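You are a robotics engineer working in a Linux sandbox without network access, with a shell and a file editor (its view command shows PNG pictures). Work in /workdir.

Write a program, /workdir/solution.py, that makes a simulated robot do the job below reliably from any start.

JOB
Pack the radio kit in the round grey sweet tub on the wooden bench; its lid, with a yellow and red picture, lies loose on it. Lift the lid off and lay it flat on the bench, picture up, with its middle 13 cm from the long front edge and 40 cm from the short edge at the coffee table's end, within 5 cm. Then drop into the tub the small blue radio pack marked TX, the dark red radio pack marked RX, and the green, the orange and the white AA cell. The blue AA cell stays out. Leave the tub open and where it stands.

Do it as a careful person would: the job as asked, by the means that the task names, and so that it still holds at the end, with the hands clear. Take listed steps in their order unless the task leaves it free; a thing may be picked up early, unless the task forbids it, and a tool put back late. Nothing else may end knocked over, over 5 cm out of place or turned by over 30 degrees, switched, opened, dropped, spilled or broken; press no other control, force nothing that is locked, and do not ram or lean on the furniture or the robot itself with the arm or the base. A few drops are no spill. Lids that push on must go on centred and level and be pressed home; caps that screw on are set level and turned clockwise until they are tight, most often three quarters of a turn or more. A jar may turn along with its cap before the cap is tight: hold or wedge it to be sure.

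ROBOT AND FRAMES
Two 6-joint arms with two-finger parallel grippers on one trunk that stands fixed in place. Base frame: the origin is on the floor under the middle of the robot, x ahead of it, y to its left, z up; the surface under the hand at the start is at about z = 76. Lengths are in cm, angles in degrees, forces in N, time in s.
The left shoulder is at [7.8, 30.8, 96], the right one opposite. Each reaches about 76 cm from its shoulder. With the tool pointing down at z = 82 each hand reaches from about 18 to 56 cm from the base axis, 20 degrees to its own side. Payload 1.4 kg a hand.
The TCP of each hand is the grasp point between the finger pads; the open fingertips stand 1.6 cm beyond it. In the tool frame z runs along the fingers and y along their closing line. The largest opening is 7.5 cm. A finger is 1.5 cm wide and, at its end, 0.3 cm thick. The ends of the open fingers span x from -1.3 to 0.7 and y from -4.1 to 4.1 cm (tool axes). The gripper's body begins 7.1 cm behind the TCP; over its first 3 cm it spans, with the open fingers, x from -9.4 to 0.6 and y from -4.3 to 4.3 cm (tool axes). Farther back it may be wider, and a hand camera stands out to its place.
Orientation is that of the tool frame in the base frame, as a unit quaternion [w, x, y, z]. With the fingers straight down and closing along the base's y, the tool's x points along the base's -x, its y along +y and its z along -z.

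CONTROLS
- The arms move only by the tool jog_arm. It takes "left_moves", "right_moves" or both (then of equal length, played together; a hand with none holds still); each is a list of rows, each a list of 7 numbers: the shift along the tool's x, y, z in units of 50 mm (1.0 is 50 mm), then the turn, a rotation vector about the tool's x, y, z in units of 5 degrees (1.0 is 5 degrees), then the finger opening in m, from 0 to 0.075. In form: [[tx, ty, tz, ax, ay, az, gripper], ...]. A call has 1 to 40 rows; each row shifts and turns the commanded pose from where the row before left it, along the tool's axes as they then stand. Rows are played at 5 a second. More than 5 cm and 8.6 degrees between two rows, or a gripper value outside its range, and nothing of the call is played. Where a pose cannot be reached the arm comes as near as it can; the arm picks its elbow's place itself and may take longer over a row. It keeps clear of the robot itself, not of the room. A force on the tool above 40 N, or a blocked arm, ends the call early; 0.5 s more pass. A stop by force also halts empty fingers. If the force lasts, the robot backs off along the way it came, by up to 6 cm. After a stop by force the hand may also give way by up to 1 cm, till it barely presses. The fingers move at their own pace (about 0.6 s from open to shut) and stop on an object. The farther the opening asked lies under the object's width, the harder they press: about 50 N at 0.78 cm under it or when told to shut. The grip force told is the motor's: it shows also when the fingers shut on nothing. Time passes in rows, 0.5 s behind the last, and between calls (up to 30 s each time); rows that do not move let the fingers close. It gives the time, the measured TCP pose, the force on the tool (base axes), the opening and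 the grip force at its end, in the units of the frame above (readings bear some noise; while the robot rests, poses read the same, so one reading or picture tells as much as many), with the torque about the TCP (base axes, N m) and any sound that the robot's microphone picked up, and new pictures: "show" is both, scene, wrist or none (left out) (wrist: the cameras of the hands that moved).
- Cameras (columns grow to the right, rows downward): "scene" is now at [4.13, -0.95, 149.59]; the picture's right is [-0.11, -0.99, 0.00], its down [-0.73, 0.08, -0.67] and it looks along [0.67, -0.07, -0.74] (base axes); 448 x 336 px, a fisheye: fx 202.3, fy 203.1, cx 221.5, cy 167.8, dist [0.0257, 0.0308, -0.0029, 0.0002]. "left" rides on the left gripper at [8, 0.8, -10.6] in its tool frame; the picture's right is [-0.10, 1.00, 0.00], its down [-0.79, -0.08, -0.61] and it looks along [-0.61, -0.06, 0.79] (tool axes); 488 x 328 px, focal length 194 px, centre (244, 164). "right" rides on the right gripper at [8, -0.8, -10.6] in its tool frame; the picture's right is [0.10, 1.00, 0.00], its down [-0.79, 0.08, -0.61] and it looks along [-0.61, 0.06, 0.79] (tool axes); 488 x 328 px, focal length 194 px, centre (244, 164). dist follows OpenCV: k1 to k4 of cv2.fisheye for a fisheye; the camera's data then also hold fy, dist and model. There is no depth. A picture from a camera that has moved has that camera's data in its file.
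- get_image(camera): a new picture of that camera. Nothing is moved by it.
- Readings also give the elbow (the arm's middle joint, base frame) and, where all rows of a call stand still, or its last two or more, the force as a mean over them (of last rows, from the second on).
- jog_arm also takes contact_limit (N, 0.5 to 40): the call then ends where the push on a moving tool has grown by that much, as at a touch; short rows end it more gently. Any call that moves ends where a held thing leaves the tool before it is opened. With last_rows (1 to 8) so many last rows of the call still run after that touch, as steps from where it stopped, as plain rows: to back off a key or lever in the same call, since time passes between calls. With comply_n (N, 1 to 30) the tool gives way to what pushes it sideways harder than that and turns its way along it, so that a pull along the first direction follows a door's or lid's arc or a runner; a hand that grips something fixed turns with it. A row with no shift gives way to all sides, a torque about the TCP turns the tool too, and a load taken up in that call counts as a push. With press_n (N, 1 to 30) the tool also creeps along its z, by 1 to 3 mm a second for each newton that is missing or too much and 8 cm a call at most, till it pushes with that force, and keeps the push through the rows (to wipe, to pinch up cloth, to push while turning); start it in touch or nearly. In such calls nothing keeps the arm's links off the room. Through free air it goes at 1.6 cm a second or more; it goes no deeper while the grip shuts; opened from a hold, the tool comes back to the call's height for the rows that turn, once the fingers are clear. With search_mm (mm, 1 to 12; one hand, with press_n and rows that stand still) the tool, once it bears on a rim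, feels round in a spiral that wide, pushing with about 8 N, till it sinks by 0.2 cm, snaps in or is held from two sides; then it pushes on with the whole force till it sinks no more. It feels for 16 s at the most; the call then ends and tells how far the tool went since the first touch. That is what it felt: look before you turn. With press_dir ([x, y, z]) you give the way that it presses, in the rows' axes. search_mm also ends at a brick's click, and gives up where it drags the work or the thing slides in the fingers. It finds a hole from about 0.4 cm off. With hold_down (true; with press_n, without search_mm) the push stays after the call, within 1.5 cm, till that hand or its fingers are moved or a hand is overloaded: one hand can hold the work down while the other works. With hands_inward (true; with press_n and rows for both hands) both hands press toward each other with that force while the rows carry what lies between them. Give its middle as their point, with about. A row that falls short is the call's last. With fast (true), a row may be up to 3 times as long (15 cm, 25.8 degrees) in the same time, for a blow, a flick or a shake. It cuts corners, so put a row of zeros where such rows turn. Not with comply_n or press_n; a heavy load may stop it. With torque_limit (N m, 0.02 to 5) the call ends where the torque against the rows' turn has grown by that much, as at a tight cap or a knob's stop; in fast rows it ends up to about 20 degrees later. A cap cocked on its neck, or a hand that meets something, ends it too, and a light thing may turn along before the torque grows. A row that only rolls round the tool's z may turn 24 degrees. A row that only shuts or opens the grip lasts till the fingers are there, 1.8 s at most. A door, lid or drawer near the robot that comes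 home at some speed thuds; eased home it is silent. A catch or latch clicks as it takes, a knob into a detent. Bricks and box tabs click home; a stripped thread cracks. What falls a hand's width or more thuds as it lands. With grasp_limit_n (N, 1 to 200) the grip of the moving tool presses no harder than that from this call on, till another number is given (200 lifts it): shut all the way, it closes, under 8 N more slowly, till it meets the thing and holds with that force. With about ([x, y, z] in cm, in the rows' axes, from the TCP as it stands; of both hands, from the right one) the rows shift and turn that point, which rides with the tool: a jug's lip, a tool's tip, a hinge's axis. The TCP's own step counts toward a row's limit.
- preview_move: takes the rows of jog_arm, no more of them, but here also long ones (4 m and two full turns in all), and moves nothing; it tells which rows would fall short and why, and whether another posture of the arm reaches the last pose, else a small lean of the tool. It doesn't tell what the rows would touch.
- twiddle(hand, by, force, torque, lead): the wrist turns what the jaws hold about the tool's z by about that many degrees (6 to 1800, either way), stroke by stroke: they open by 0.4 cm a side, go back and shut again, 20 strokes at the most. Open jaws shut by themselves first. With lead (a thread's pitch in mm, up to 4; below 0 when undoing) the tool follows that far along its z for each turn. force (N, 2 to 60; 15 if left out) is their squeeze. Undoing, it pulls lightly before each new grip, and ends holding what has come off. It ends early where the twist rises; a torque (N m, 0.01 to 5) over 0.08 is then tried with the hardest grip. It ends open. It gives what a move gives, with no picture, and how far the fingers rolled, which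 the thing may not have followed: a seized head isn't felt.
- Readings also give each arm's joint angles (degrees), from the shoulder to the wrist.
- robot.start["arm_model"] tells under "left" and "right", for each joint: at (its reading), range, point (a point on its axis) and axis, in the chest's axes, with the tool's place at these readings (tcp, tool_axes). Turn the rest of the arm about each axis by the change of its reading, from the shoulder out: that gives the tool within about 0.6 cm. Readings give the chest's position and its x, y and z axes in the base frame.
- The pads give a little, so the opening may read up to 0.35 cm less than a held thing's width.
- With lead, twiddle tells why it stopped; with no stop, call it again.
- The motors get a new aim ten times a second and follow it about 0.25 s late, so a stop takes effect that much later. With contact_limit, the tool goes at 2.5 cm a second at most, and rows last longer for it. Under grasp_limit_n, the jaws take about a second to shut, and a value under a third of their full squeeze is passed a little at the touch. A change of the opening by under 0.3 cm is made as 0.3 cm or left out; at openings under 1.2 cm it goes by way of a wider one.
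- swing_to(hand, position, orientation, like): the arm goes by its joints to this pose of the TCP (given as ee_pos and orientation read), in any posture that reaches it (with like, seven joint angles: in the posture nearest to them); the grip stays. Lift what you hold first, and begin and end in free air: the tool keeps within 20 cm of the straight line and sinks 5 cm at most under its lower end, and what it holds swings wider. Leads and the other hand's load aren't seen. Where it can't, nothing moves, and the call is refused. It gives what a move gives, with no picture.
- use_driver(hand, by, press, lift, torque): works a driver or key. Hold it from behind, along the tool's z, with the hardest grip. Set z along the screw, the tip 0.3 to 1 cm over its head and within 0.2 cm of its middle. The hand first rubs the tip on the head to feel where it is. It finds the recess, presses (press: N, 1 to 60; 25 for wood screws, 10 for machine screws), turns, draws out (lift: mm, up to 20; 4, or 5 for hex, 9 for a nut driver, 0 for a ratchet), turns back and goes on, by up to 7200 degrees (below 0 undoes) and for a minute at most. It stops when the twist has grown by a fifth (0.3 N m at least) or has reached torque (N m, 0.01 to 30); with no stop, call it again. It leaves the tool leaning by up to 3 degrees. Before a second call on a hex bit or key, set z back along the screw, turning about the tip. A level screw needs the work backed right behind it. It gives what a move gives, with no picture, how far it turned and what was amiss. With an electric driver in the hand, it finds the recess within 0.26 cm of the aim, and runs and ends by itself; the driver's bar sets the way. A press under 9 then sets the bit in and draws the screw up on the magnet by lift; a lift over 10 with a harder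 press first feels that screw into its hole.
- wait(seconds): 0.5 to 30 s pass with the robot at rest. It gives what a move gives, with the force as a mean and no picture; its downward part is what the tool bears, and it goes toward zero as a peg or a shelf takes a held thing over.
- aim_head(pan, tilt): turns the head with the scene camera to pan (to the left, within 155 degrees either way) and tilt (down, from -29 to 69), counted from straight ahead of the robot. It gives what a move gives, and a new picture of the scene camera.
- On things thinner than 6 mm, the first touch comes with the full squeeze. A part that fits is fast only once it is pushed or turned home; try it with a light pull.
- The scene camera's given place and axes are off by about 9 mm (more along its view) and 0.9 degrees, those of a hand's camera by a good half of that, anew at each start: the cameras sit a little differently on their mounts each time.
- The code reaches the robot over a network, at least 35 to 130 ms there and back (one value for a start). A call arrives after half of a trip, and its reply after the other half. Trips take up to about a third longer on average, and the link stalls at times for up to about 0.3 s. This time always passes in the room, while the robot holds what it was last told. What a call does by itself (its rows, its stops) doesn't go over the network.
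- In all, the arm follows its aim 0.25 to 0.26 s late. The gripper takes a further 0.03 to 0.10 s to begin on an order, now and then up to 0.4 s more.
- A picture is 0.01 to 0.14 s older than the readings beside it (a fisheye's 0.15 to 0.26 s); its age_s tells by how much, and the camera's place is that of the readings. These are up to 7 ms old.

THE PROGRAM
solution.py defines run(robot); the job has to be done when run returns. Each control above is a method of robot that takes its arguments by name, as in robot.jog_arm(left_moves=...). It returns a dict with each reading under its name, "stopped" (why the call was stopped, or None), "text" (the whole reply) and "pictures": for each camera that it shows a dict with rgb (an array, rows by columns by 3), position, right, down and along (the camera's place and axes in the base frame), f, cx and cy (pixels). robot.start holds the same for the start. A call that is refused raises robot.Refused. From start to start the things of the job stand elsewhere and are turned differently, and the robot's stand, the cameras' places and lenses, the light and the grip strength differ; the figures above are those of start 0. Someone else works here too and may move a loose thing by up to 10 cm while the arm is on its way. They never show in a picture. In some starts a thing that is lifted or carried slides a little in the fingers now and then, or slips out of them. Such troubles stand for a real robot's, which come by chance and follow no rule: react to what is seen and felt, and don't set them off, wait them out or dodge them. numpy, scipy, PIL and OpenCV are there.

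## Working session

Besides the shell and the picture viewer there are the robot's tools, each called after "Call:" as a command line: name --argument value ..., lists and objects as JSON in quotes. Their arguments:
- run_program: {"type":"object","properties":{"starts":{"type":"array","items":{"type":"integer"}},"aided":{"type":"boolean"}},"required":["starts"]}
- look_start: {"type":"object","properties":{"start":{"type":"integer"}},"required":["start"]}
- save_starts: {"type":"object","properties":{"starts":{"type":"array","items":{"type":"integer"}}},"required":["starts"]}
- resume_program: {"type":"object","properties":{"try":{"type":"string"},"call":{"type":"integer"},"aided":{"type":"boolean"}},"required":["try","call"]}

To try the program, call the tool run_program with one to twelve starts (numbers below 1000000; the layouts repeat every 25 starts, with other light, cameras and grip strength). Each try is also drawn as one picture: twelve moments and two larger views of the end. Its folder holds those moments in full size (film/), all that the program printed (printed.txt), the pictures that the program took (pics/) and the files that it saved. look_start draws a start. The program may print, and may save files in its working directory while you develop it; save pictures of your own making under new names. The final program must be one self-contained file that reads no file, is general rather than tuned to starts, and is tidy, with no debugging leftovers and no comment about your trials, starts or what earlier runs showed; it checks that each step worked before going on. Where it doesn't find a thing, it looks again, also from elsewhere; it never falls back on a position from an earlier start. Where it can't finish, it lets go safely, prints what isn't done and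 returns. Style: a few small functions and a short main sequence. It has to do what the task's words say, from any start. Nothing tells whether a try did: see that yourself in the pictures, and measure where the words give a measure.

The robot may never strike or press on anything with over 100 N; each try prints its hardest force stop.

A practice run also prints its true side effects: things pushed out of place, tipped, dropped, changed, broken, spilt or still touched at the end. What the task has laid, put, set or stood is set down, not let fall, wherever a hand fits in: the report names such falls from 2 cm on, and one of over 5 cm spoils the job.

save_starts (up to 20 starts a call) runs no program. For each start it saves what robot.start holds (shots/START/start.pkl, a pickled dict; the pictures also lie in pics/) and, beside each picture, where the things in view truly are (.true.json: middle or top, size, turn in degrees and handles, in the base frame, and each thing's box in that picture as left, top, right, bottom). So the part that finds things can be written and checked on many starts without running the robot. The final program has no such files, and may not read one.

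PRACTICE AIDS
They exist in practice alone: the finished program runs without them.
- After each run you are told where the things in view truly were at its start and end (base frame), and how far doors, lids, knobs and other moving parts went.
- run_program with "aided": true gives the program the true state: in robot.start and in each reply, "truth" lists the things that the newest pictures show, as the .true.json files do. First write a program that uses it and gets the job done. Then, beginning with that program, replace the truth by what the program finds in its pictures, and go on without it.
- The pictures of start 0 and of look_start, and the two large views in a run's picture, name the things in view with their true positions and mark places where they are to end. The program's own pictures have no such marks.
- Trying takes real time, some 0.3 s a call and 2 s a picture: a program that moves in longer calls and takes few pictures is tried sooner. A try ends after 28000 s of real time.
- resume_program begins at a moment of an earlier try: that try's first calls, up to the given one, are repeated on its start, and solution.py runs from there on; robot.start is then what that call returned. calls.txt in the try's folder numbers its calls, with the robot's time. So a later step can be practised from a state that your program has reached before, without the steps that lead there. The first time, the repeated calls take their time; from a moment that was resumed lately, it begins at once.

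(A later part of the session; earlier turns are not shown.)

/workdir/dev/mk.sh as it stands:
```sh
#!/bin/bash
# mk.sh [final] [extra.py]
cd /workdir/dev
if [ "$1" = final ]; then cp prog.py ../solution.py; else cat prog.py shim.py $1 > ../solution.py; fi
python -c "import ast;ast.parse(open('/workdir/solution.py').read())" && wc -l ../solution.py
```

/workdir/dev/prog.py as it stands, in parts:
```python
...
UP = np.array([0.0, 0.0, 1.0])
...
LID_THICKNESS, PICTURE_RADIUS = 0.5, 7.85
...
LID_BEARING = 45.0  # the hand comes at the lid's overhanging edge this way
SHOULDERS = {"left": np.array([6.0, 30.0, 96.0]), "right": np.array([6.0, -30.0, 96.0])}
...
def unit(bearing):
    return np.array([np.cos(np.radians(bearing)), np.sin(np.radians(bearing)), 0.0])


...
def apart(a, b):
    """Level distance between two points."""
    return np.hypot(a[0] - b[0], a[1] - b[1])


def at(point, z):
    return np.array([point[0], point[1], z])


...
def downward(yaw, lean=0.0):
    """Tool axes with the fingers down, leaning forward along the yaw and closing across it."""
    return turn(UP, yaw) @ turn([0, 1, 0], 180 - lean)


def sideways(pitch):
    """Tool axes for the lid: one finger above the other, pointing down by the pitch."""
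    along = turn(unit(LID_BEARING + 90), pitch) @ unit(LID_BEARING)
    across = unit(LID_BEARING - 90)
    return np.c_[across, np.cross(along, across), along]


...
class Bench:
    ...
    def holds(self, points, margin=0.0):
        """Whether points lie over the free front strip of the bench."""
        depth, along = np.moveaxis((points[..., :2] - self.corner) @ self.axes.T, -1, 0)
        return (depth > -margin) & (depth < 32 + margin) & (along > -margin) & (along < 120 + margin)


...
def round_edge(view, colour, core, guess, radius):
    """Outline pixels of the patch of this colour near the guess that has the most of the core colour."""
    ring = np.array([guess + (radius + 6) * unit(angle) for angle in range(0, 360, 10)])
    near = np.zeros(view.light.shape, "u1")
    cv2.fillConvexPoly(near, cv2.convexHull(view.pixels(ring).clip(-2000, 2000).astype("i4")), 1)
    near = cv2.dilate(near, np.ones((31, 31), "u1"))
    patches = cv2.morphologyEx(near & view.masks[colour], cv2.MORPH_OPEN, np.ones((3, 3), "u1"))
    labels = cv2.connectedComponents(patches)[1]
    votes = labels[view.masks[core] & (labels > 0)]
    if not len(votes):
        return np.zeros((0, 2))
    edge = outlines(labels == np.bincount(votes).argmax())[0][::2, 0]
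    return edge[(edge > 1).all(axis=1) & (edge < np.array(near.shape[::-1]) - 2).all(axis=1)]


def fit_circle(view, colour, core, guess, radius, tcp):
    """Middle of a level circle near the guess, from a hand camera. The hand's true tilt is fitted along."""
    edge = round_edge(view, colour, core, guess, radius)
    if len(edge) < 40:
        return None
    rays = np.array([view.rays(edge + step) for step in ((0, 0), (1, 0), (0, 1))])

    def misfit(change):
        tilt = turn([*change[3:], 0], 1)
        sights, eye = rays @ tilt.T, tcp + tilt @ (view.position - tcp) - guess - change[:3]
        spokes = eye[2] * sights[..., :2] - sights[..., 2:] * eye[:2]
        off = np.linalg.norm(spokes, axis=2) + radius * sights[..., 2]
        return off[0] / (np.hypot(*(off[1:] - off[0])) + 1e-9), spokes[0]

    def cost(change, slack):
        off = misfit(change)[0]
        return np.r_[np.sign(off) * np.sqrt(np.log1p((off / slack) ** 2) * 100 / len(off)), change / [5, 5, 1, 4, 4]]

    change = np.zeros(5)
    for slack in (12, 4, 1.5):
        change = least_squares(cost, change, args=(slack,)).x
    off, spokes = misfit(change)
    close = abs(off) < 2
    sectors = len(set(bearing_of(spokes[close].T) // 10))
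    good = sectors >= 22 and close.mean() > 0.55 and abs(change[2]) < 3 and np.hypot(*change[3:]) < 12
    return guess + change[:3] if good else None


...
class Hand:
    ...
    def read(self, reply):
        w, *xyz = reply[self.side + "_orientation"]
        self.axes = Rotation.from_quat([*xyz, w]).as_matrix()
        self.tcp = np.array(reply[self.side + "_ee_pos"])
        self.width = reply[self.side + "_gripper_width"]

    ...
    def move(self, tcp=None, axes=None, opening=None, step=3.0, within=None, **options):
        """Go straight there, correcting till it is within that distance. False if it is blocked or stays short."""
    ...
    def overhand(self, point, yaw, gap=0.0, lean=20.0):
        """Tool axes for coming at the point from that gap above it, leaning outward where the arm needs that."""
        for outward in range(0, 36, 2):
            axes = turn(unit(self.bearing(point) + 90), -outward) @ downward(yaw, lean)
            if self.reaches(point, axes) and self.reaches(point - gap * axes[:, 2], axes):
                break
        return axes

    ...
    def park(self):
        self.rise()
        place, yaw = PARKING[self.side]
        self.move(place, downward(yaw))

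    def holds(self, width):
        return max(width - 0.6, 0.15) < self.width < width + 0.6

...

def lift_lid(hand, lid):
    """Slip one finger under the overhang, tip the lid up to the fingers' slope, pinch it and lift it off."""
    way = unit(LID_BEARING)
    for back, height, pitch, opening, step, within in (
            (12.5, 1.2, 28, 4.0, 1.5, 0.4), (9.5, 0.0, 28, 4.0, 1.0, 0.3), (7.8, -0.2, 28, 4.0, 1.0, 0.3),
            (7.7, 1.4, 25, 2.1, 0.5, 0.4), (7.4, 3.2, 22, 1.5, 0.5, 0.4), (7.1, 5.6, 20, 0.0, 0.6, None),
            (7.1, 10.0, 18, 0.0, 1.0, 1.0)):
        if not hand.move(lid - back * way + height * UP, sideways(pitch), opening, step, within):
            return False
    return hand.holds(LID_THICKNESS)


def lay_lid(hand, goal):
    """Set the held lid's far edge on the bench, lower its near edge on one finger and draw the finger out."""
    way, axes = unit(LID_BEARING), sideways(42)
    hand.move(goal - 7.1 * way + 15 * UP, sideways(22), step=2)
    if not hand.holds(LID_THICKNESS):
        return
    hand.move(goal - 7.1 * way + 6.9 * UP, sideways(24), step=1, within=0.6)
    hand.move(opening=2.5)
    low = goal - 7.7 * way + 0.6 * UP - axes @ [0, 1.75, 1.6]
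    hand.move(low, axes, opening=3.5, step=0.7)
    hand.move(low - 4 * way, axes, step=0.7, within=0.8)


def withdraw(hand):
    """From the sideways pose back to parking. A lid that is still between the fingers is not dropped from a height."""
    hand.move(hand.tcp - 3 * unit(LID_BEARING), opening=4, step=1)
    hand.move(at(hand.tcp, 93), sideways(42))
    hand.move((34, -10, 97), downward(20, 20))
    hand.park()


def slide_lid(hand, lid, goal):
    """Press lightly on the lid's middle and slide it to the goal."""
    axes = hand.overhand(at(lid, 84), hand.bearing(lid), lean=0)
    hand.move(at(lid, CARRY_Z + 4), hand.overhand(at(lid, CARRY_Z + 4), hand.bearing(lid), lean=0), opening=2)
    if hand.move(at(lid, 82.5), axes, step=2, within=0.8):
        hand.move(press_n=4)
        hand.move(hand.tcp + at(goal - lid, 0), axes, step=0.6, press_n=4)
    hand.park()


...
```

Call:
run_program --starts '[0]' --aided true

```text
start 0: the program ran to its end; ended at 44 s after 433 calls; force stops 0; side effects: none; picture: runs/011_start0/film.png
truly, at the start (base frame, cm): sweet tub lid middle [40.7, 4.0, 81.3], turned -90.0 degrees; green AA cell middle [32.1, -17.9, 76.7], turned 62.0 degrees; sweet tub middle [43.0, 5.0, 78.5], turned -90.0 degrees; orange AA cell middle [44.5, -24.5, 76.7], turned -150.0 degrees; white AA cell middle [32.5, -26.4, 76.7], turned 111.0 degrees; radio receiver middle [43.5, -12.0, 77.3], turned -90.0 degrees; radio transmitter middle [31.5, -12.0, 77.3], turned -90.0 degrees; radio transmitter power button middle [28.4, -12.0, 78.7], slid to -0.0 (shut 0.0, open 0.2); copy button middle [57.4, -17.1, 79.9], slid to -0.0 (shut 0.0, open 0.2); backup drive power switch middle [59.6, -14.2, 80.0], turned to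 -12.0 degrees (shut -12.0, open 12.0); cable test button middle [58.6, 42.0, 80.5], slid to -0.0 (shut 0.0, open 0.2); card backup drive middle [59.5, -17.5, 77.8], turned -101.0 degrees; red memory card middle [61.3, -17.9, 79.5], turned -101.0 degrees; erase button middle [59.4, -7.3, 80.5], slid to -0.0 (shut 0.0, open 0.2); cell test button middle [62.0, -31.4, 78.5], slid to -0.0 (shut 0.0, open 0.2); cable tester power switch middle [59.9, 53.1, 80.6], turned to -12.0 degrees (shut -12.0, open 12.0)
truly, at the end (base frame, cm): sweet tub lid middle [40.7, 4.0, 81.3], turned -90.0 degrees; green AA cell middle [32.1, -17.9, 76.7], turned 62.0 degrees; sweet tub middle [43.0, 5.0, 78.5], turned -90.0 degrees; orange AA cell middle [44.5, -24.5, 76.7], turned -150.0 degrees; white AA cell middle [32.5, -26.4, 76.7], turned 111.0 degrees; radio receiver middle [43.5, -12.0, 77.3], turned -90.0 degrees; radio transmitter middle [31.5, -12.0, 77.3], turned -90.0 degrees; radio transmitter power button middle [28.4, -12.0, 78.7], slid to -0.0 (shut 0.0, open 0.2); radio receiver power button middle [40.4, -12.0, 78.7], slid to -0.0 (shut 0.0, open 0.2); copy button middle [57.4, -17.1, 79.9], slid to -0.0 (shut 0.0, open 0.2); card backup drive middle [59.5, -17.5, 77.8], turned -101.0 degrees; cell test button middle [62.0, -31.4, 78.5], slid to -0.0 (shut 0.0, open 0.2); backup drive power switch middle [59.6, -14.2, 80.0], turned to -12.0 degrees (shut -12.0, open 12.0); red memory card middle [61.3, -17.9, 79.5], turned -101.0 degrees; cell tester middle [63.5, -29.5, 77.6], turned -80.0 degrees; erase button middle [59.4, -7.3, 80.5], slid to -0.0 (shut 0.0, open 0.2)
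truly, parts that move: radio transmitter power button slides from 0 (shut) to 2 (open) mm: -0 at the start, -0 to -0 on the way, -0 at the end; copy button slides from 0 (shut) to 2 (open) mm: -0 at the start, -0 to -0 on the way, -0 at the end; backup drive power switch turns from -12 (shut) to 12 (open) degrees: -12 at the start, -12 to -12 on the way, -12 at the end; cable test button slides from 0 (shut) to 2 (open) mm: -0 at the start, -0 to -0 on the way, -0 at the end; erase button slides from 0 (shut) to 2 (open) mm: -0 at the start, -0 to -0 on the way, -0 at the end; cell test button slides from 0 (shut) to 2 (open) mm: -0 at the start, -0 to -0 on the way, -0 at the end; cable tester power switch turns from -12 (shut) to 12 (open) degrees: -12 at the start, -12 to -12 on the way, -12 at the end; stop button slides from 0 (shut) to 2 (open) mm: -0 at the start, -0 to -0 on the way, -0 at the end
b-10 r22  L20:B.B B.. B.. ... ... ...  L10:... ... ... ... ... ...  L0:... ... ... ... ... ... 
b-10 r25  L20:... ... ... ... ... ...  L10:... ... ... ... ... ...  L0:... ... ... ... ... ... 
b-10 r28  L20:... ... ... ... ... ...  L10:... ... ... ... ... ...  L0:... ... ... ... ... ... 
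b-10 r31  L20:... ... ... ... ... ...  L10:... ... ... ... ... ...  L0:... ... ... ... ... ... 
b35 r22  L20:B.B ... B.. ... B.. B..  L10:... ... ... ... ... B..  L0:... ... ... ... ... B.. 
b35 r25  L20:B.. ... B.. ... B.. ...  L10:... ... ... ... ... ...  L0:... ... ... ... ... B.. 
b35 r28  L20:... ... B.. ... B.. ...  L10:... ... ... ... ... ...  L0:... ... ... ... ... ... 
b35 r31  L20:... ... ... ... ... ...  L10:... ... ... ... ... ...  L0:... ... ... ... ... ...
```

View /tmp/m2.png

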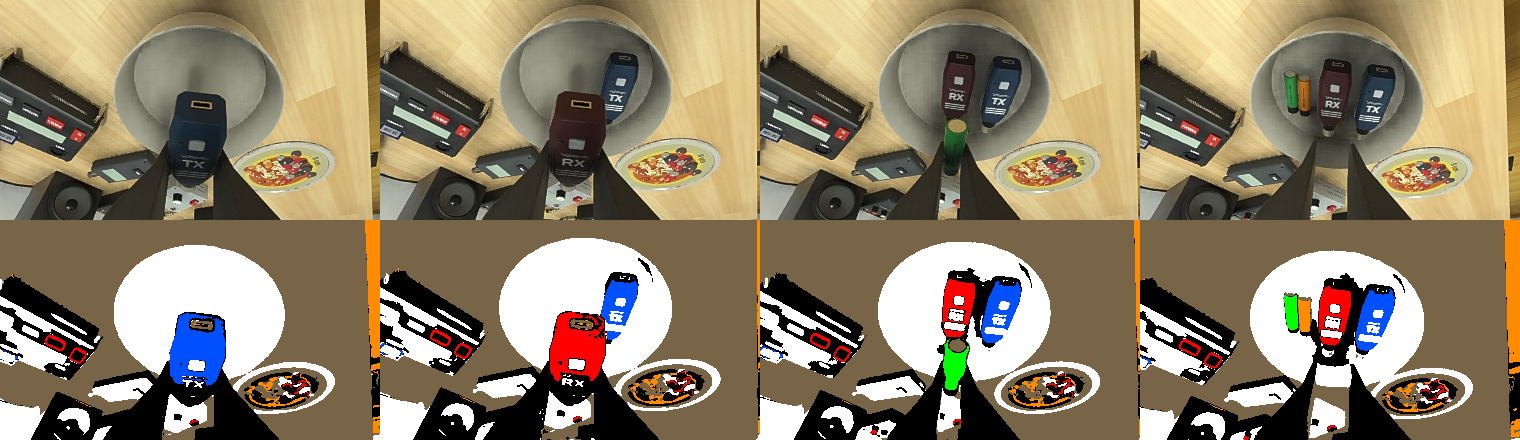

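```bash
cd /workdir/dev && cat > ed.py <<'E'
class Ed:
    def __init__(s,f='/workdir/dev/prog.py'):s.f=f;s.t=open(f).read()
    def rep(s,a,b):
        assert a in s.t,a
        s.t=s.t.replace(a,b)
    def cut(s,a,b,new):
        i=s.t.index(a);j=s.t.index(b,i+1);s.t=s.t[:i]+new+s.t[j:]
    def save(s):open(s.f,'w').write(s.t)
E
python - <<'E'
from ed import Ed
e=Ed()
e.rep('''    return edge[(edge > 1).all(axis=1) & (edge < np.array(near.shape[::-1]) - 2).all(axis=1)]
''','''    return edge[cv2.erode(near, np.ones((7, 7), "u1"), borderValue=0)[edge[:, 1], edge[:, 0]] > 0]
''')
e.rep('''    good = sectors >= 22 and close.mean() > 0.55 and abs(change[2]) < 3 and np.hypot(*change[3:]) < 12
''','''    good = sectors >= 22 and close.sum() > (off > 2).sum() and abs(change[2]) < 3 and np.hypot(*change[3:]) < 12
''')
e.rep('''        for outward in range(0, 36, 2):
''','''        lean = min(lean, max(3 * (apart(point, SHOULDERS[self.side]) - 24), 6))
        for outward in range(0, 36, 2):
''')
e.rep('"""Tool axes for coming at the point from that gap above it, leaning outward where the arm needs that."""','''"""Tool axes for coming at the point from that gap above it.

        The lean keeps the fingers' slanted backs off the tub's rim. It is less near the trunk,
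        and the hand leans outward too where it would not reach otherwise.
        """''')
e.cut('def lift_lid(','def slide_lid(','''def lift_lid(hand, lid):
    """Slip one finger under the overhang, tip the lid up to the fingers' slope, pinch it and lift it off."""
    way = unit(LID_BEARING)
    for back, height, pitch, opening, step, within in (
            (12.5, 1.2, 28, 4.0, 1.5, 0.4), (9.5, 0.0, 28, 4.0, 1.0, 0.3), (7.8, -0.2, 28, 4.0, 1.0, 0.3),
            (7.7, 1.4, 25, 2.1, 0.5, 0.4), (7.4, 3.2, 22, 1.5, 0.5, 0.4), (7.1, 5.6, 20, 0.0, 0.6, None)):
        if not hand.move(lid - back * way + height * UP, sideways(pitch), opening, step, within):
            hand.move(lid - 12.5 * way + UP, sideways(28), opening=4, step=0.6)
            return False
    hand.move(lid - 7.1 * way + 10 * UP, sideways(18), step=1, within=1.0)
    return hand.holds(LID_THICKNESS)


def lay_lid(hand, goal):
    """Set the held lid's far edge on the bench, lower its near edge on one finger and draw the finger out."""
    way, axes = unit(LID_BEARING), sideways(42)
    hand.move(goal - 7.1 * way + 15 * UP, sideways(22), step=2)
    hand.move(goal - 7.1 * way + 10.5 * UP, sideways(24), step=1, within=0.6)
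    if not hand.holds(LID_THICKNESS):
        return
    hand.move(goal - 7.1 * way + 7.0 * UP, sideways(24), step=0.7)
    hand.move(opening=2.5)
    low = goal - 7.7 * way + 0.6 * UP - axes @ [0, 1.75, 1.6]
    hand.move(low, axes, opening=3.5, step=0.7)
    hand.move(low - 4 * way + 0.3 * UP, axes, step=0.7, within=0.8)


def withdraw(hand):
    """From the sideways pose back to parking."""
    hand.move(at(hand.tcp, 93), sideways(42))
    hand.move((34, -10, 97), downward(20, 20))
    hand.park()


''')
e.save()
E
./mk.sh
```

```text
695 ../solution.py
```

Call:
run_program --starts '[29,30,31,32,33,34,35,36]' --aided true

```text
start 29: the program ran to its end; ended at 210 s after 146 calls; force stops 0; side effects: none; picture: runs/012_start29/film.png
truly, at the start (base frame, cm): sweet tub lid middle [45.7, 4.0, 81.3], turned -90.0 degrees; green AA cell middle [40.5, -31.6, 76.7], turned 40.0 degrees; sweet tub middle [48.0, 5.0, 78.5], turned -90.0 degrees; orange AA cell middle [40.0, -23.2, 76.7], turned 155.0 degrees; radio receiver middle [48.5, -12.0, 77.3], turned -90.0 degrees; radio transmitter middle [36.5, -12.0, 77.3], turned -90.0 degrees; cable test button middle [63.6, 42.0, 80.5], slid to -0.0 (shut 0.0, open 0.2); copy button middle [62.4, -17.1, 79.9], slid to -0.0 (shut 0.0, open 0.2); backup drive power switch middle [64.6, -14.2, 80.0], turned to -12.0 degrees (shut -12.0, open 12.0); cable tester power switch middle [64.9, 53.1, 80.6], turned to -12.0 degrees (shut -12.0, open 12.0); tone generator power switch middle [63.4, 26.7, 80.4], turned to -12.0 degrees (shut -12.0, open 12.0); card backup drive middle [64.5, -17.5, 77.8], turned -101.0 degrees; erase button middle [64.4, -7.3, 80.5], slid to -0.0 (shut 0.0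, open 0.2); stop button middle [64.0, -4.7, 80.5], slid to -0.0 (shut 0.0, open 0.2); red memory card middle [66.3, -17.9, 79.5], turned -101.0 degrees; record button middle [63.6, -2.1, 80.5], slid to -0.0 (shut 0.0, open 0.2)
truly, at the end (base frame, cm): sweet tub lid middle [44.9, 28.9, 76.2], turned -91.0 degrees; sweet tub middle [48.2, 5.6, 78.5], turned -87.0 degrees; radio receiver middle [48.2, 5.6, 77.7], turned -45.0 degrees; radio transmitter middle [45.5, 8.5, 77.7], turned -46.0 degrees; clear adapter pack middle [66.5, -57.5, 76.8], turned -99.0 degrees
truly, parts that move: cable test button slides from 0 (shut) to 2 (open) mm: -0 at the start, -0 to -0 on the way, -0 at the end; copy button slides from 0 (shut) to 2 (open) mm: -0 at the start, -0 to -0 on the way, -0 at the end; backup drive power switch turns from -12 (shut) to 12 (open) degrees: -12 at the start, -12 to -12 on the way, -12 at the end; cable tester power switch turns from -12 (shut) to 12 (open) degrees: -12 at the start, -12 to -12 on the way, -12 at the end; tone generator power switch turns from -12 (shut) to 12 (open) degrees: -12 at the start, -12 to -12 on the way, -12 at the end; erase button slides from 0 (shut) to 2 (open) mm: -0 at the start, -0 to -0 on the way, -0 at the end; stop button slides from 0 (shut) to 2 (open) mm: -0 at the start, -0 to -0 on the way, -0 at the end; record button slides from 0 (shut) to 2 (open) mm: -0 at the start, -0 to -0 on the way, -0 at the end
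The kit is packed and the lid lies at its place.

start 30: the program ran to its end; ended at 220 s after 147 calls; force stops 0; side effects: none; picture: runs/012_start30/film.png
truly, at the start (base frame, cm): sweet tub lid middle [40.7, 4.0, 81.3], turned -90.0 degrees; green AA cell middle [28.9, -32.8, 76.7], turned 15.0 degrees; sweet tub middle [43.0, 5.0, 78.5], turned -90.0 degrees; orange AA cell middle [45.1, -32.8, 76.7], turned -142.0 degrees; white AA cell middle [36.5, -30.1, 76.7], turned -21.0 degrees; radio receiver middle [43.5, -12.0, 77.3], turned -90.0 degrees; radio transmitter middle [31.5, -12.0, 77.3], turned -90.0 degrees; radio transmitter power button middle [28.4, -12.0, 78.7], slid to -0.0 (shut 0.0, open 0.2); copy button middle [57.4, -17.1, 79.9], slid to -0.0 (shut 0.0, open 0.2); cable test button middle [58.6, 42.0, 80.5], slid to -0.0 (shut 0.0, open 0.2); card backup drive middle [59.5, -17.5, 77.8], turned -101.0 degrees; backup drive power switch middle [59.6, -14.2, 80.0], turned to -12.0 degrees (shut -12.0, open 12.0); cell test button middle [62.0, -31.4, 78.5], slid to -0.0 (shut 0.0, open 0.2); red memory card middle [61.3, -17.9, 79.5], turned -101.0 degrees; tone generator power switch middle [58.4, 26.7, 80.4], turned to -12.0 degrees (shut -12.0, open 12.0); cable tester power switch middle [59.9, 53.1, 80.6], turned to -12.0 degrees (shut -12.0, open 12.0)
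truly, at the end (base frame, cm): sweet tub lid middle [40.2, 31.2, 76.2], turned -90.0 degrees; test bench top [63.5, -5.0, 76.0], turned -90.0 degrees; sweet tub middle [43.0, 5.1, 78.5], turned -90.0 degrees; white AA cell middle [46.1, 1.9, 78.1], turned -39.0 degrees; radio receiver middle [44.2, 5.2, 77.7], turned -46.0 degrees; radio transmitter middle [40.5, 8.0, 77.7], turned -43.0 degrees; blue AA cell middle [58.0, -45.8, 76.7], turned -55.0 degrees; clear adapter pack middle [61.5, -57.5, 76.8], turned -99.0 degrees; cell test button middle [62.0, -31.4, 78.5], slid to -0.0 (shut 0.0, open 0.2); sponge middle [61.5, -69.0, 77.6]; cell tester middle [63.5, -29.5, 77.6], turned -80.0 degrees
truly, parts that move: radio transmitter power button slides from 0 (shut) to 2 (open) mm: -0 at the start, -0 to -0 on the way, -0 at the end; copy button slides from 0 (shut) to 2 (open) mm: -0 at the start, -0 to -0 on the way, -0 at the end; cable test button slides from 0 (shut) to 2 (open) mm: -0 at the start, -0 to -0 on the way, -0 at the end; backup drive power switch turns from -12 (shut) to 12 (open) degrees: -12 at the start, -12 to -12 on the way, -12 at the end; cell test button slides from 0 (shut) to 2 (open) mm: -0 at the start, -0 to -0 on the way, -0 at the end; tone generator power switch turns from -12 (shut) to 12 (open) degrees: -12 at the start, -12 to -12 on the way, -12 at the end; cable tester power switch turns from -12 (shut) to 12 (open) degrees: -12 at the start, -12 to -12 on the way, -12 at the end; erase button slides from 0 (shut) to 2 (open) mm: -0 at the start, -0 to -0 on the way, -0 at the end
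The kit is packed and the lid lies at its place.

start 31: the program ran to its end; ended at 212 s after 141 calls; force stops 0; side effects: none; picture: runs/012_start31/film.png
truly, at the start (base frame, cm): sweet tub lid middle [45.7, 4.0, 81.3], turned -90.0 degrees; green AA cell middle [42.7, -20.4, 76.7], turned -27.0 degrees; sweet tub middle [48.0, 5.0, 78.5], turned -90.0 degrees; orange AA cell middle [57.0, -28.6, 76.7], turned 77.0 degrees; white AA cell middle [46.5, -27.5, 76.7], turned -173.0 degrees; radio receiver middle [48.5, -12.0, 77.3], turned -90.0 degrees; radio transmitter middle [36.5, -12.0, 77.3], turned -90.0 degrees; cable test button middle [63.6, 42.0, 80.5], slid to -0.0 (shut 0.0, open 0.2); backup drive power switch middle [64.6, -14.2, 80.0], turned to -12.0 degrees (shut -12.0, open 12.0); erase button middle [64.4, -7.3, 80.5], slid to -0.0 (shut 0.0, open 0.2); card backup drive middle [64.5, -17.5, 77.8], turned -101.0 degrees; stop button middle [64.0, -4.7, 80.5], slid to -0.0 (shut 0.0, open 0.2); cable tester power switch middle [64.9, 53.1, 80.6], turned to -12.0 degrees (shut -12.0, open 12.0); record button middle [63.6, -2.1, 80.5], slid to -0.0 (shut 0.0, open 0.2); red memory card middle [66.3, -17.9, 79.5], turned -101.0 degrees; tone generator power switch middle [63.4, 26.7, 80.4], turned to -12.0 degrees (shut -12.0, open 12.0)
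truly, at the end (base frame, cm): sweet tub lid middle [45.0, 30.5, 76.2], turned -91.0 degrees; sweet tub middle [48.5, 5.5, 78.5], turned -84.0 degrees; orange AA cell middle [49.3, 2.0, 77.1], turned 128.0 degrees; radio receiver middle [48.6, 5.4, 77.7], turned -48.0 degrees; radio transmitter middle [45.6, 8.6, 77.7], turned -43.0 degrees; blue AA cell middle [63.0, -45.8, 76.7], turned -55.0 degrees; clear adapter pack middle [66.5, -57.5, 76.8], turned -99.0 degrees
truly, parts that move: cable test button slides from 0 (shut) to 2 (open) mm: -0 at the start, -0 to -0 on the way, -0 at the end; backup drive power switch turns from -12 (shut) to 12 (open) degrees: -12 at the start, -12 to -12 on the way, -12 at the end; erase button slides from 0 (shut) to 2 (open) mm: -0 at the start, -0 to -0 on the way, -0 at the end; stop button slides from 0 (shut) to 2 (open) mm: -0 at the start, -0 to -0 on the way, -0 at the end; cable tester power switch turns from -12 (shut) to 12 (open) degrees: -12 at the start, -12 to -12 on the way, -12 at the end; record button slides from 0 (shut) to 2 (open) mm: -0 at the start, -0 to -0 on the way, -0 at the end; tone generator power switch turns from -12 (shut) to 12 (open) degrees: -12 at the start, -12 to -12 on the way, -12 at the end; recorder power switch turns from -12 (shut) to 12 (open) degrees: -12 at the start, -12 to -12 on the way, -12 at the end
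The kit is packed and the lid lies at its place.

start 32: the program ran to its end; ended at 217 s after 141 calls; force stops 0; side effects: none; picture: runs/012_start32/film.png
truly, at the start (base frame, cm): sweet tub lid middle [40.7, 4.0, 81.3], turned -90.0 degrees; green AA cell middle [28.6, -18.1, 76.7], turned -37.0 degrees; sweet tub middle [43.0, 5.0, 78.5], turned -90.0 degrees; orange AA cell middle [43.2, -24.9, 76.7], turned 134.0 degrees; white AA cell middle [37.5, -33.3, 76.7], turned 106.0 degrees; radio receiver middle [43.5, -12.0, 77.3], turned -90.0 degrees; radio transmitter middle [31.5, -12.0, 77.3], turned -90.0 degrees; radio transmitter power button middle [28.4, -12.0, 78.7], slid to -0.0 (shut 0.0, open 0.2); copy button middle [57.4, -17.1, 79.9], slid to -0.0 (shut 0.0, open 0.2); backup drive power switch middle [59.6, -14.2, 80.0], turned to -12.0 degrees (shut -12.0, open 12.0); card backup drive middle [59.5, -17.5, 77.8], turned -101.0 degrees; red memory card middle [61.3, -17.9, 79.5], turned -101.0 degrees; erase button middle [59.4, -7.3, 80.5], slid to -0.0 (shut 0.0, open 0.2); stop button middle [59.0, -4.7, 80.5], slid to -0.0 (shut 0.0, open 0.2); recorder power switch middle [58.3, 0.6, 80.6], turned to -12.0 degrees (shut -12.0, open 12.0); cell test button middle [62.0, -31.4, 78.5], slid to -0.0 (shut 0.0, open 0.2)
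truly, at the end (base frame, cm): sweet tub lid middle [40.2, 30.0, 76.2], turned -88.0 degrees; test bench top [63.5, -5.0, 76.0], turned -90.0 degrees; green AA cell middle [46.7, 1.9, 77.1], turned -44.0 degrees; sweet tub middle [43.0, 5.3, 78.5], turned -90.0 degrees; orange AA cell middle [44.6, 2.4, 77.1], turned 132.0 degrees; white AA cell middle [44.5, 1.1, 78.1], turned 135.0 degrees; radio receiver middle [43.2, 5.6, 77.7], turned -47.0 degrees; radio transmitter middle [40.2, 8.0, 77.7], turned -46.0 degrees; blue AA cell middle [58.0, -45.8, 76.7], turned -55.0 degrees; clear adapter pack middle [61.5, -57.5, 76.8], turned -99.0 degrees; cell test button middle [62.0, -31.4, 78.5], slid to -0.0 (shut 0.0, open 0.2); sponge middle [61.5, -69.0, 77.6]; cell tester middle [63.5, -29.5, 77.6], turned -80.0 degrees
truly, parts that move: radio transmitter power button slides from 0 (shut) to 2 (open) mm: -0 at the start, -0 to -0 on the way, -0 at the end; copy button slides from 0 (shut) to 2 (open) mm: -0 at the start, -0 to -0 on the way, -0 at the end; backup drive power switch turns from -12 (shut) to 12 (open) degrees: -12 at the start, -12 to -12 on the way, -12 at the end; erase button slides from 0 (shut) to 2 (open) mm: -0 at the start, -0 to -0 on the way, -0 at the end; stop button slides from 0 (shut) to 2 (open) mm: -0 at the start, -0 to -0 on the way, -0 at the end; recorder power switch turns from -12 (shut) to 12 (open) degrees: -12 at the start, -12 to -12 on the way, -12 at the end; cell test button slides from 0 (shut) to 2 (open) mm: -0 at the start, -0 to -0 on the way, -0 at the end; record button slides from 0 (shut) to 2 (open) mm: -0 at the start, -0 to -0 on the way, -0 at the end
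The kit is packed and the lid lies at its place.

start 33: the program ran to its end; ended at 207 s after 143 calls; force stops 0; side effects: none; picture: runs/012_start33/film.png
truly, at the start (base frame, cm): sweet tub lid middle [45.7, -1.0, 81.3], turned -90.0 degrees; green AA cell middle [37.0, -31.4, 76.7], turned -124.0 degrees; sweet tub middle [48.0, 0.0, 78.5], turned -90.0 degrees; orange AA cell middle [49.3, -32.2, 76.7], turned 155.0 degrees; white AA cell middle [44.1, -38.5, 76.7], turned 66.0 degrees; radio receiver middle [48.5, -17.0, 77.3], turned -90.0 degrees; radio transmitter middle [36.5, -17.0, 77.3], turned -90.0 degrees; cable test button middle [63.6, 37.0, 80.5], slid to -0.0 (shut 0.0, open 0.2); cable tester power switch middle [64.9, 48.1, 80.6], turned to -12.0 degrees (shut -12.0, open 12.0); backup drive power switch middle [64.6, -19.2, 80.0], turned to -12.0 degrees (shut -12.0, open 12.0); card backup drive middle [64.5, -22.5, 77.8], turned -101.0 degrees; tone generator power switch middle [63.4, 21.7, 80.4], turned to -12.0 degrees (shut -12.0, open 12.0); red memory card middle [66.3, -22.9, 79.5], turned -101.0 degrees; erase button middle [64.4, -12.3, 80.5], slid to -0.0 (shut 0.0, open 0.2); cable tester middle [67.2, 42.0, 78.2], turned -97.0 degrees; stop button middle [64.0, -9.7, 80.5], slid to -0.0 (shut 0.0, open 0.2)
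truly, at the end (base frame, cm): sweet tub lid middle [44.2, 27.6, 76.2], turned -87.0 degrees; sweet tub middle [47.9, 0.3, 78.5], turned -90.0 degrees; radio receiver middle [49.6, 0.5, 77.7], turned -59.0 degrees; radio transmitter middle [46.6, 3.6, 77.7], turned -57.0 degrees; blue AA cell middle [63.0, -50.8, 76.7], turned -55.0 degrees; cell test button middle [67.0, -36.4, 78.5], slid to -0.0 (shut 0.0, open 0.2); clear adapter pack middle [66.5, -62.5, 76.8], turned -99.0 degrees
truly, parts that move: cable test button slides from 0 (shut) to 2 (open) mm: -0 at the start, -0 to -0 on the way, -0 at the end; cable tester power switch turns from -12 (shut) to 12 (open) degrees: -12 at the start, -12 to -12 on the way, -12 at the end; backup drive power switch turns from -12 (shut) to 12 (open) degrees: -12 at the start, -12 to -12 on the way, -12 at the end; tone generator power switch turns from -12 (shut) to 12 (open) degrees: -12 at the start, -12 to -12 on the way, -12 at the end; erase button slides from 0 (shut) to 2 (open) mm: -0 at the start, -0 to -0 on the way, -0 at the end; stop button slides from 0 (shut) to 2 (open) mm: -0 at the start, -0 to -0 on the way, -0 at the end; record button slides from 0 (shut) to 2 (open) mm: -0 at the start, -0 to -0 on the way, -0 at the end; recorder power switch turns from -12 (shut) to 12 (open) degrees: -12 at the start, -12 to -12 on the way, -12 at the end
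The kit is packed and the lid lies at its place.

start 34: the program ran to its end; ended at 219 s after 147 calls; force stops 0; side effects: none; picture: runs/012_start34/film.png
truly, at the start (base frame, cm): sweet tub lid middle [45.7, 4.0, 81.3], turned -90.0 degrees; sweet tub middle [48.0, 5.0, 78.5], turned -90.0 degrees; orange AA cell middle [43.0, -23.6, 76.7], turned 57.0 degrees; white AA cell middle [34.9, -17.1, 76.7], turned 75.0 degrees; radio receiver middle [48.5, -12.0, 77.3], turned -90.0 degrees; radio transmitter middle [36.5, -12.0, 77.3], turned -90.0 degrees; cable test button middle [63.6, 42.0, 80.5], slid to -0.0 (shut 0.0, open 0.2); backup drive power switch middle [64.6, -14.2, 80.0], turned to -12.0 degrees (shut -12.0, open 12.0); erase button middle [64.4, -7.3, 80.5], slid to -0.0 (shut 0.0, open 0.2); stop button middle [64.0, -4.7, 80.5], slid to -0.0 (shut 0.0, open 0.2); card backup drive middle [64.5, -17.5, 77.8], turned -101.0 degrees; cable tester power switch middle [64.9, 53.1, 80.6], turned to -12.0 degrees (shut -12.0, open 12.0); red memory card middle [66.3, -17.9, 79.5], turned -101.0 degrees; recorder power switch middle [63.3, 0.6, 80.6], turned to -12.0 degrees (shut -12.0, open 12.0); tone generator power switch middle [63.4, 26.7, 80.4], turned to -12.0 degrees (shut -12.0, open 12.0); cable tester middle [67.2, 47.0, 78.2], turned -97.0 degrees
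truly, at the end (base frame, cm): sweet tub lid middle [45.0, 28.4, 76.2], turned -92.0 degrees; test bench top [68.5, -5.0, 76.0], turned -90.0 degrees; sweet tub middle [47.9, 5.1, 78.5], turned -90.0 degrees; radio receiver middle [49.3, 5.2, 77.7], turned -50.0 degrees; radio transmitter middle [46.4, 8.3, 77.7], turned -48.0 degrees; blue AA cell middle [63.0, -45.8, 76.7], turned -55.0 degrees; clear adapter pack middle [66.5, -57.5, 76.8], turned -99.0 degrees
truly, parts that move: cable test button slides from 0 (shut) to 2 (open) mm: -0 at the start, -0 to -0 on the way, -0 at the end; backup drive power switch turns from -12 (shut) to 12 (open) degrees: -12 at the start, -12 to -12 on the way, -12 at the end; erase button slides from 0 (shut) to 2 (open) mm: -0 at the start, -0 to -0 on the way, -0 at the end; stop button slides from 0 (shut) to 2 (open) mm: -0 at the start, -0 to -0 on the way, -0 at the end; cable tester power switch turns from -12 (shut) to 12 (open) degrees: -12 at the start, -12 to -12 on the way, -12 at the end; recorder power switch turns from -12 (shut) to 12 (open) degrees: -12 at the start, -12 to -12 on the way, -12 at the end; tone generator power switch turns from -12 (shut) to 12 (open) degrees: -12 at the start, -12 to -12 on the way, -12 at the end; copy button slides from 0 (shut) to 2 (open) mm: -0 at the start, -0 to -0 on the way, -0 at the end
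The kit is packed and the lid lies at its place.

start 35: the program ran to its end; ended at 216 s after 141 calls; force stops 0; side effects: none; picture: runs/012_start35/film.png
truly, at the start (base frame, cm): sweet tub lid middle [40.7, -1.0, 81.3], turned -90.0 degrees; green AA cell middle [29.6, -25.3, 76.7], turned 98.0 degrees; sweet tub middle [43.0, 0.0, 78.5], turned -90.0 degrees; orange AA cell middle [50.7, -33.1, 76.7], turned 98.0 degrees; white AA cell middle [31.7, -33.3, 76.7], turned -114.0 degrees; radio receiver middle [43.5, -17.0, 77.3], turned -90.0 degrees; radio transmitter middle [31.5, -17.0, 77.3], turned -90.0 degrees; radio transmitter power button middle [28.4, -17.0, 78.7], slid to -0.0 (shut 0.0, open 0.2); copy button middle [57.4, -22.1, 79.9], slid to -0.0 (shut 0.0, open 0.2); cable test button middle [58.6, 37.0, 80.5], slid to -0.0 (shut 0.0, open 0.2); backup drive power switch middle [59.6, -19.2, 80.0], turned to -12.0 degrees (shut -12.0, open 12.0); cable tester power switch middle [59.9, 48.1, 80.6], turned to -12.0 degrees (shut -12.0, open 12.0); card backup drive middle [59.5, -22.5, 77.8], turned -101.0 degrees; red memory card middle [61.3, -22.9, 79.5], turned -101.0 degrees; erase button middle [59.4, -12.3, 80.5], slid to -0.0 (shut 0.0, open 0.2); tone generator power switch middle [58.4, 21.7, 80.4], turned to -12.0 degrees (shut -12.0, open 12.0)
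truly, at the end (base frame, cm): sweet tub lid middle [40.4, 23.1, 76.2], turned -87.0 degrees; sweet tub middle [42.9, 0.7, 78.5], turned -89.0 degrees; white AA cell middle [45.9, -2.8, 77.1], turned -51.0 degrees; radio receiver middle [42.1, 0.0, 77.7], turned -45.0 degrees; radio transmitter middle [39.7, 3.1, 77.7], turned -47.0 degrees; blue AA cell middle [58.0, -50.8, 76.7], turned -55.0 degrees; cell test button middle [62.0, -36.4, 78.5], slid to -0.0 (shut 0.0, open 0.2); clear adapter pack middle [61.5, -62.5, 76.8], turned -99.0 degrees; cell tester middle [63.5, -34.5, 77.6], turned -80.0 degrees; copy button middle [57.4, -22.1, 79.9], slid to -0.0 (shut 0.0, open 0.2); card backup drive middle [59.5, -22.5, 77.8], turned -101.0 degrees; red memory card middle [61.3, -22.9, 79.5], turned -101.0 degrees
truly, parts that move: radio transmitter power button slides from 0 (shut) to 2 (open) mm: -0 at the start, -0 to -0 on the way, -0 at the end; copy button slides from 0 (shut) to 2 (open) mm: -0 at the start, -0 to -0 on the way, -0 at the end; cable test button slides from 0 (shut) to 2 (open) mm: -0 at the start, -0 to -0 on the way, -0 at the end; backup drive power switch turns from -12 (shut) to 12 (open) degrees: -12 at the start, -12 to -12 on the way, -12 at the end; cable tester power switch turns from -12 (shut) to 12 (open) degrees: -12 at the start, -12 to -12 on the way, -12 at the end; erase button slides from 0 (shut) to 2 (open) mm: -0 at the start, -0 to -0 on the way, -0 at the end; tone generator power switch turns from -12 (shut) to 12 (open) degrees: -12 at the start, -12 to -12 on the way, -12 at the end; stop button slides from 0 (shut) to 2 (open) mm: -0 at the start, -0 to -0 on the way, -0 at the end
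The kit is packed and the lid lies at its place.

start 36: the program ran to its end; ended at 203 s after 140 calls; force stops 0; side effects: none; picture: runs/012_start36/film.png
truly, at the start (base frame, cm): sweet tub lid middle [45.7, 4.0, 81.3], turned -90.0 degrees; green AA cell middle [36.5, -32.7, 76.7], turned 149.0 degrees; sweet tub middle [48.0, 5.0, 78.5], turned -90.0 degrees; orange AA cell middle [59.6, -31.9, 76.7], turned 77.0 degrees; white AA cell middle [51.6, -29.9, 76.7], turned -32.0 degrees; radio receiver middle [48.5, -12.0, 77.3], turned -90.0 degrees; radio transmitter middle [36.5, -12.0, 77.3], turned -90.0 degrees; copy button middle [62.4, -17.1, 79.9], slid to -0.0 (shut 0.0, open 0.2); cable test button middle [63.6, 42.0, 80.5], slid to -0.0 (shut 0.0, open 0.2); backup drive power switch middle [64.6, -14.2, 80.0], turned to -12.0 degrees (shut -12.0, open 12.0); card backup drive middle [64.5, -17.5, 77.8], turned -101.0 degrees; red memory card middle [66.3, -17.9, 79.5], turned -101.0 degrees; tone generator power switch middle [63.4, 26.7, 80.4], turned to -12.0 degrees (shut -12.0, open 12.0); erase button middle [64.4, -7.3, 80.5], slid to -0.0 (shut 0.0, open 0.2); cell test button middle [67.0, -31.4, 78.5], slid to -0.0 (shut 0.0, open 0.2); stop button middle [64.0, -4.7, 80.5], slid to -0.0 (shut 0.0, open 0.2)
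truly, at the end (base frame, cm): sweet tub lid middle [44.4, 31.4, 76.2], turned -89.0 degrees; test bench top [68.5, -5.0, 76.0], turned -90.0 degrees; sweet tub middle [48.0, 5.1, 78.5], turned -90.0 degrees; radio receiver middle [50.6, 5.2, 77.7], turned -64.0 degrees; radio transmitter middle [47.0, 8.8, 77.7], turned -46.0 degrees; blue AA cell middle [63.0, -45.8, 76.7], turned -55.0 degrees; clear adapter pack middle [66.5, -57.5, 76.8], turned -99.0 degrees
truly, parts that move: copy button slides from 0 (shut) to 2 (open) mm: -0 at the start, -0 to -0 on the way, -0 at the end; cable test button slides from 0 (shut) to 2 (open) mm: -0 at the start, -0 to -0 on the way, -0 at the end; backup drive power switch turns from -12 (shut) to 12 (open) degrees: -12 at the start, -12 to -12 on the way, -12 at the end; tone generator power switch turns from -12 (shut) to 12 (open) degrees: -12 at the start, -12 to -12 on the way, -12 at the end; erase button slides from 0 (shut) to 2 (open) mm: -0 at the start, -0 to -0 on the way, -0 at the end; cell test button slides from 0 (shut) to 2 (open) mm: -0 at the start, -0 to -0 on the way, -0 at the end; stop button slides from 0 (shut) to 2 (open) mm: -0 at the start, -0 to -0 on the way, -0 at the end; record button slides from 0 (shut) to 2 (open) mm: -0 at the start, -0 to -0 on the way, -0 at the end
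The kit is packed and the lid lies at its place.
```

```bash
cd /workdir/dev && python audit.py 012
```

```text
012_start29 lid [-0.1 -1.1] z 76.2 t 0 | tub [0.2 0.6] 3.0 [(33, '', 0.6)] | r,z 4.0/77.7 0.0/77.7 6.5/77.1 3.6/77.1 5.0/77.1 | F (14, 'look', 86)
     lookouts [1, 1, 1, 1, 1] 
012_start30 lid [0.2 1.2] z 76.2 t 0 | tub [0.  0.1] 0.0 [] | r,z 3.8/77.7 1.2/77.7 5.4/77.1 3.7/77.1 4.5/78.1 | F (10, 'put_in', 46)
     lookouts [1, 2, 1, 1, 1] wh146 fit_circle None
012_start31 lid [0.  0.5] z 76.2 t 0 | tub [0.5 0.5] 6.0 [(33, '', 0.7)] | r,z 4.2/77.7 0.1/77.7 6.3/77.1 3.6/77.1 4.9/77.1 | F (14, 'rise', 93)
     lookouts [1, 1, 1, 1, 1] 
012_start32 lid [0.2 0. ] z 76.2 t 0 | tub [0.  0.3] 0.0 [] | r,z 3.9/77.7 0.4/77.7 5.0/77.1 3.3/77.1 4.5/78.1 | F (10, 'rise', 49)
     lookouts [1, 1, 1, 1, 1] RX 64 fit_circle None
012_start33 lid [-0.8  2.6] z 76.2 t 0 | tub [-0.1  0.3] 0.0 [] | r,z 3.5/77.7 1.7/77.7 6.1/77.1 3.1/77.1 4.6/77.1 | F (11, 'look', 134)
     lookouts [1, 2, 1, 1, 1] 
012_start34 lid [ 0.  -1.6] z 76.2 t 0 | tub [-0.1  0.1] 0.0 [] | r,z 3.5/77.7 1.4/77.7 6.3/77.1 3.4/77.1 4.9/77.1 | F (14, 'put_in', 95)
     lookouts [1, 1, 1, 1, 1] 
012_start35 lid [ 0.4 -1.9] z 76.2 t 0 | tub [-0.1  0.7] 1.0 [(31, '', 0.7)] | r,z 4.0/77.7 1.1/77.7 6.2/77.1 3.6/77.1 4.6/77.1 | F (9, 'rise', 51)
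     lookouts [1, 1, 1, 1, 1] 
012_start36 lid [-0.6  1.4] z 76.2 t 0 | tub [0.  0.1] 0.0 [] | r,z 3.8/77.7 2.6/77.7 6.5/77.1 3.6/77.1 5.1/77.4 | F (10, 'look', 88)
     lookouts [1, 1, 1, 1, 1] RX 68 fit_circle None
```

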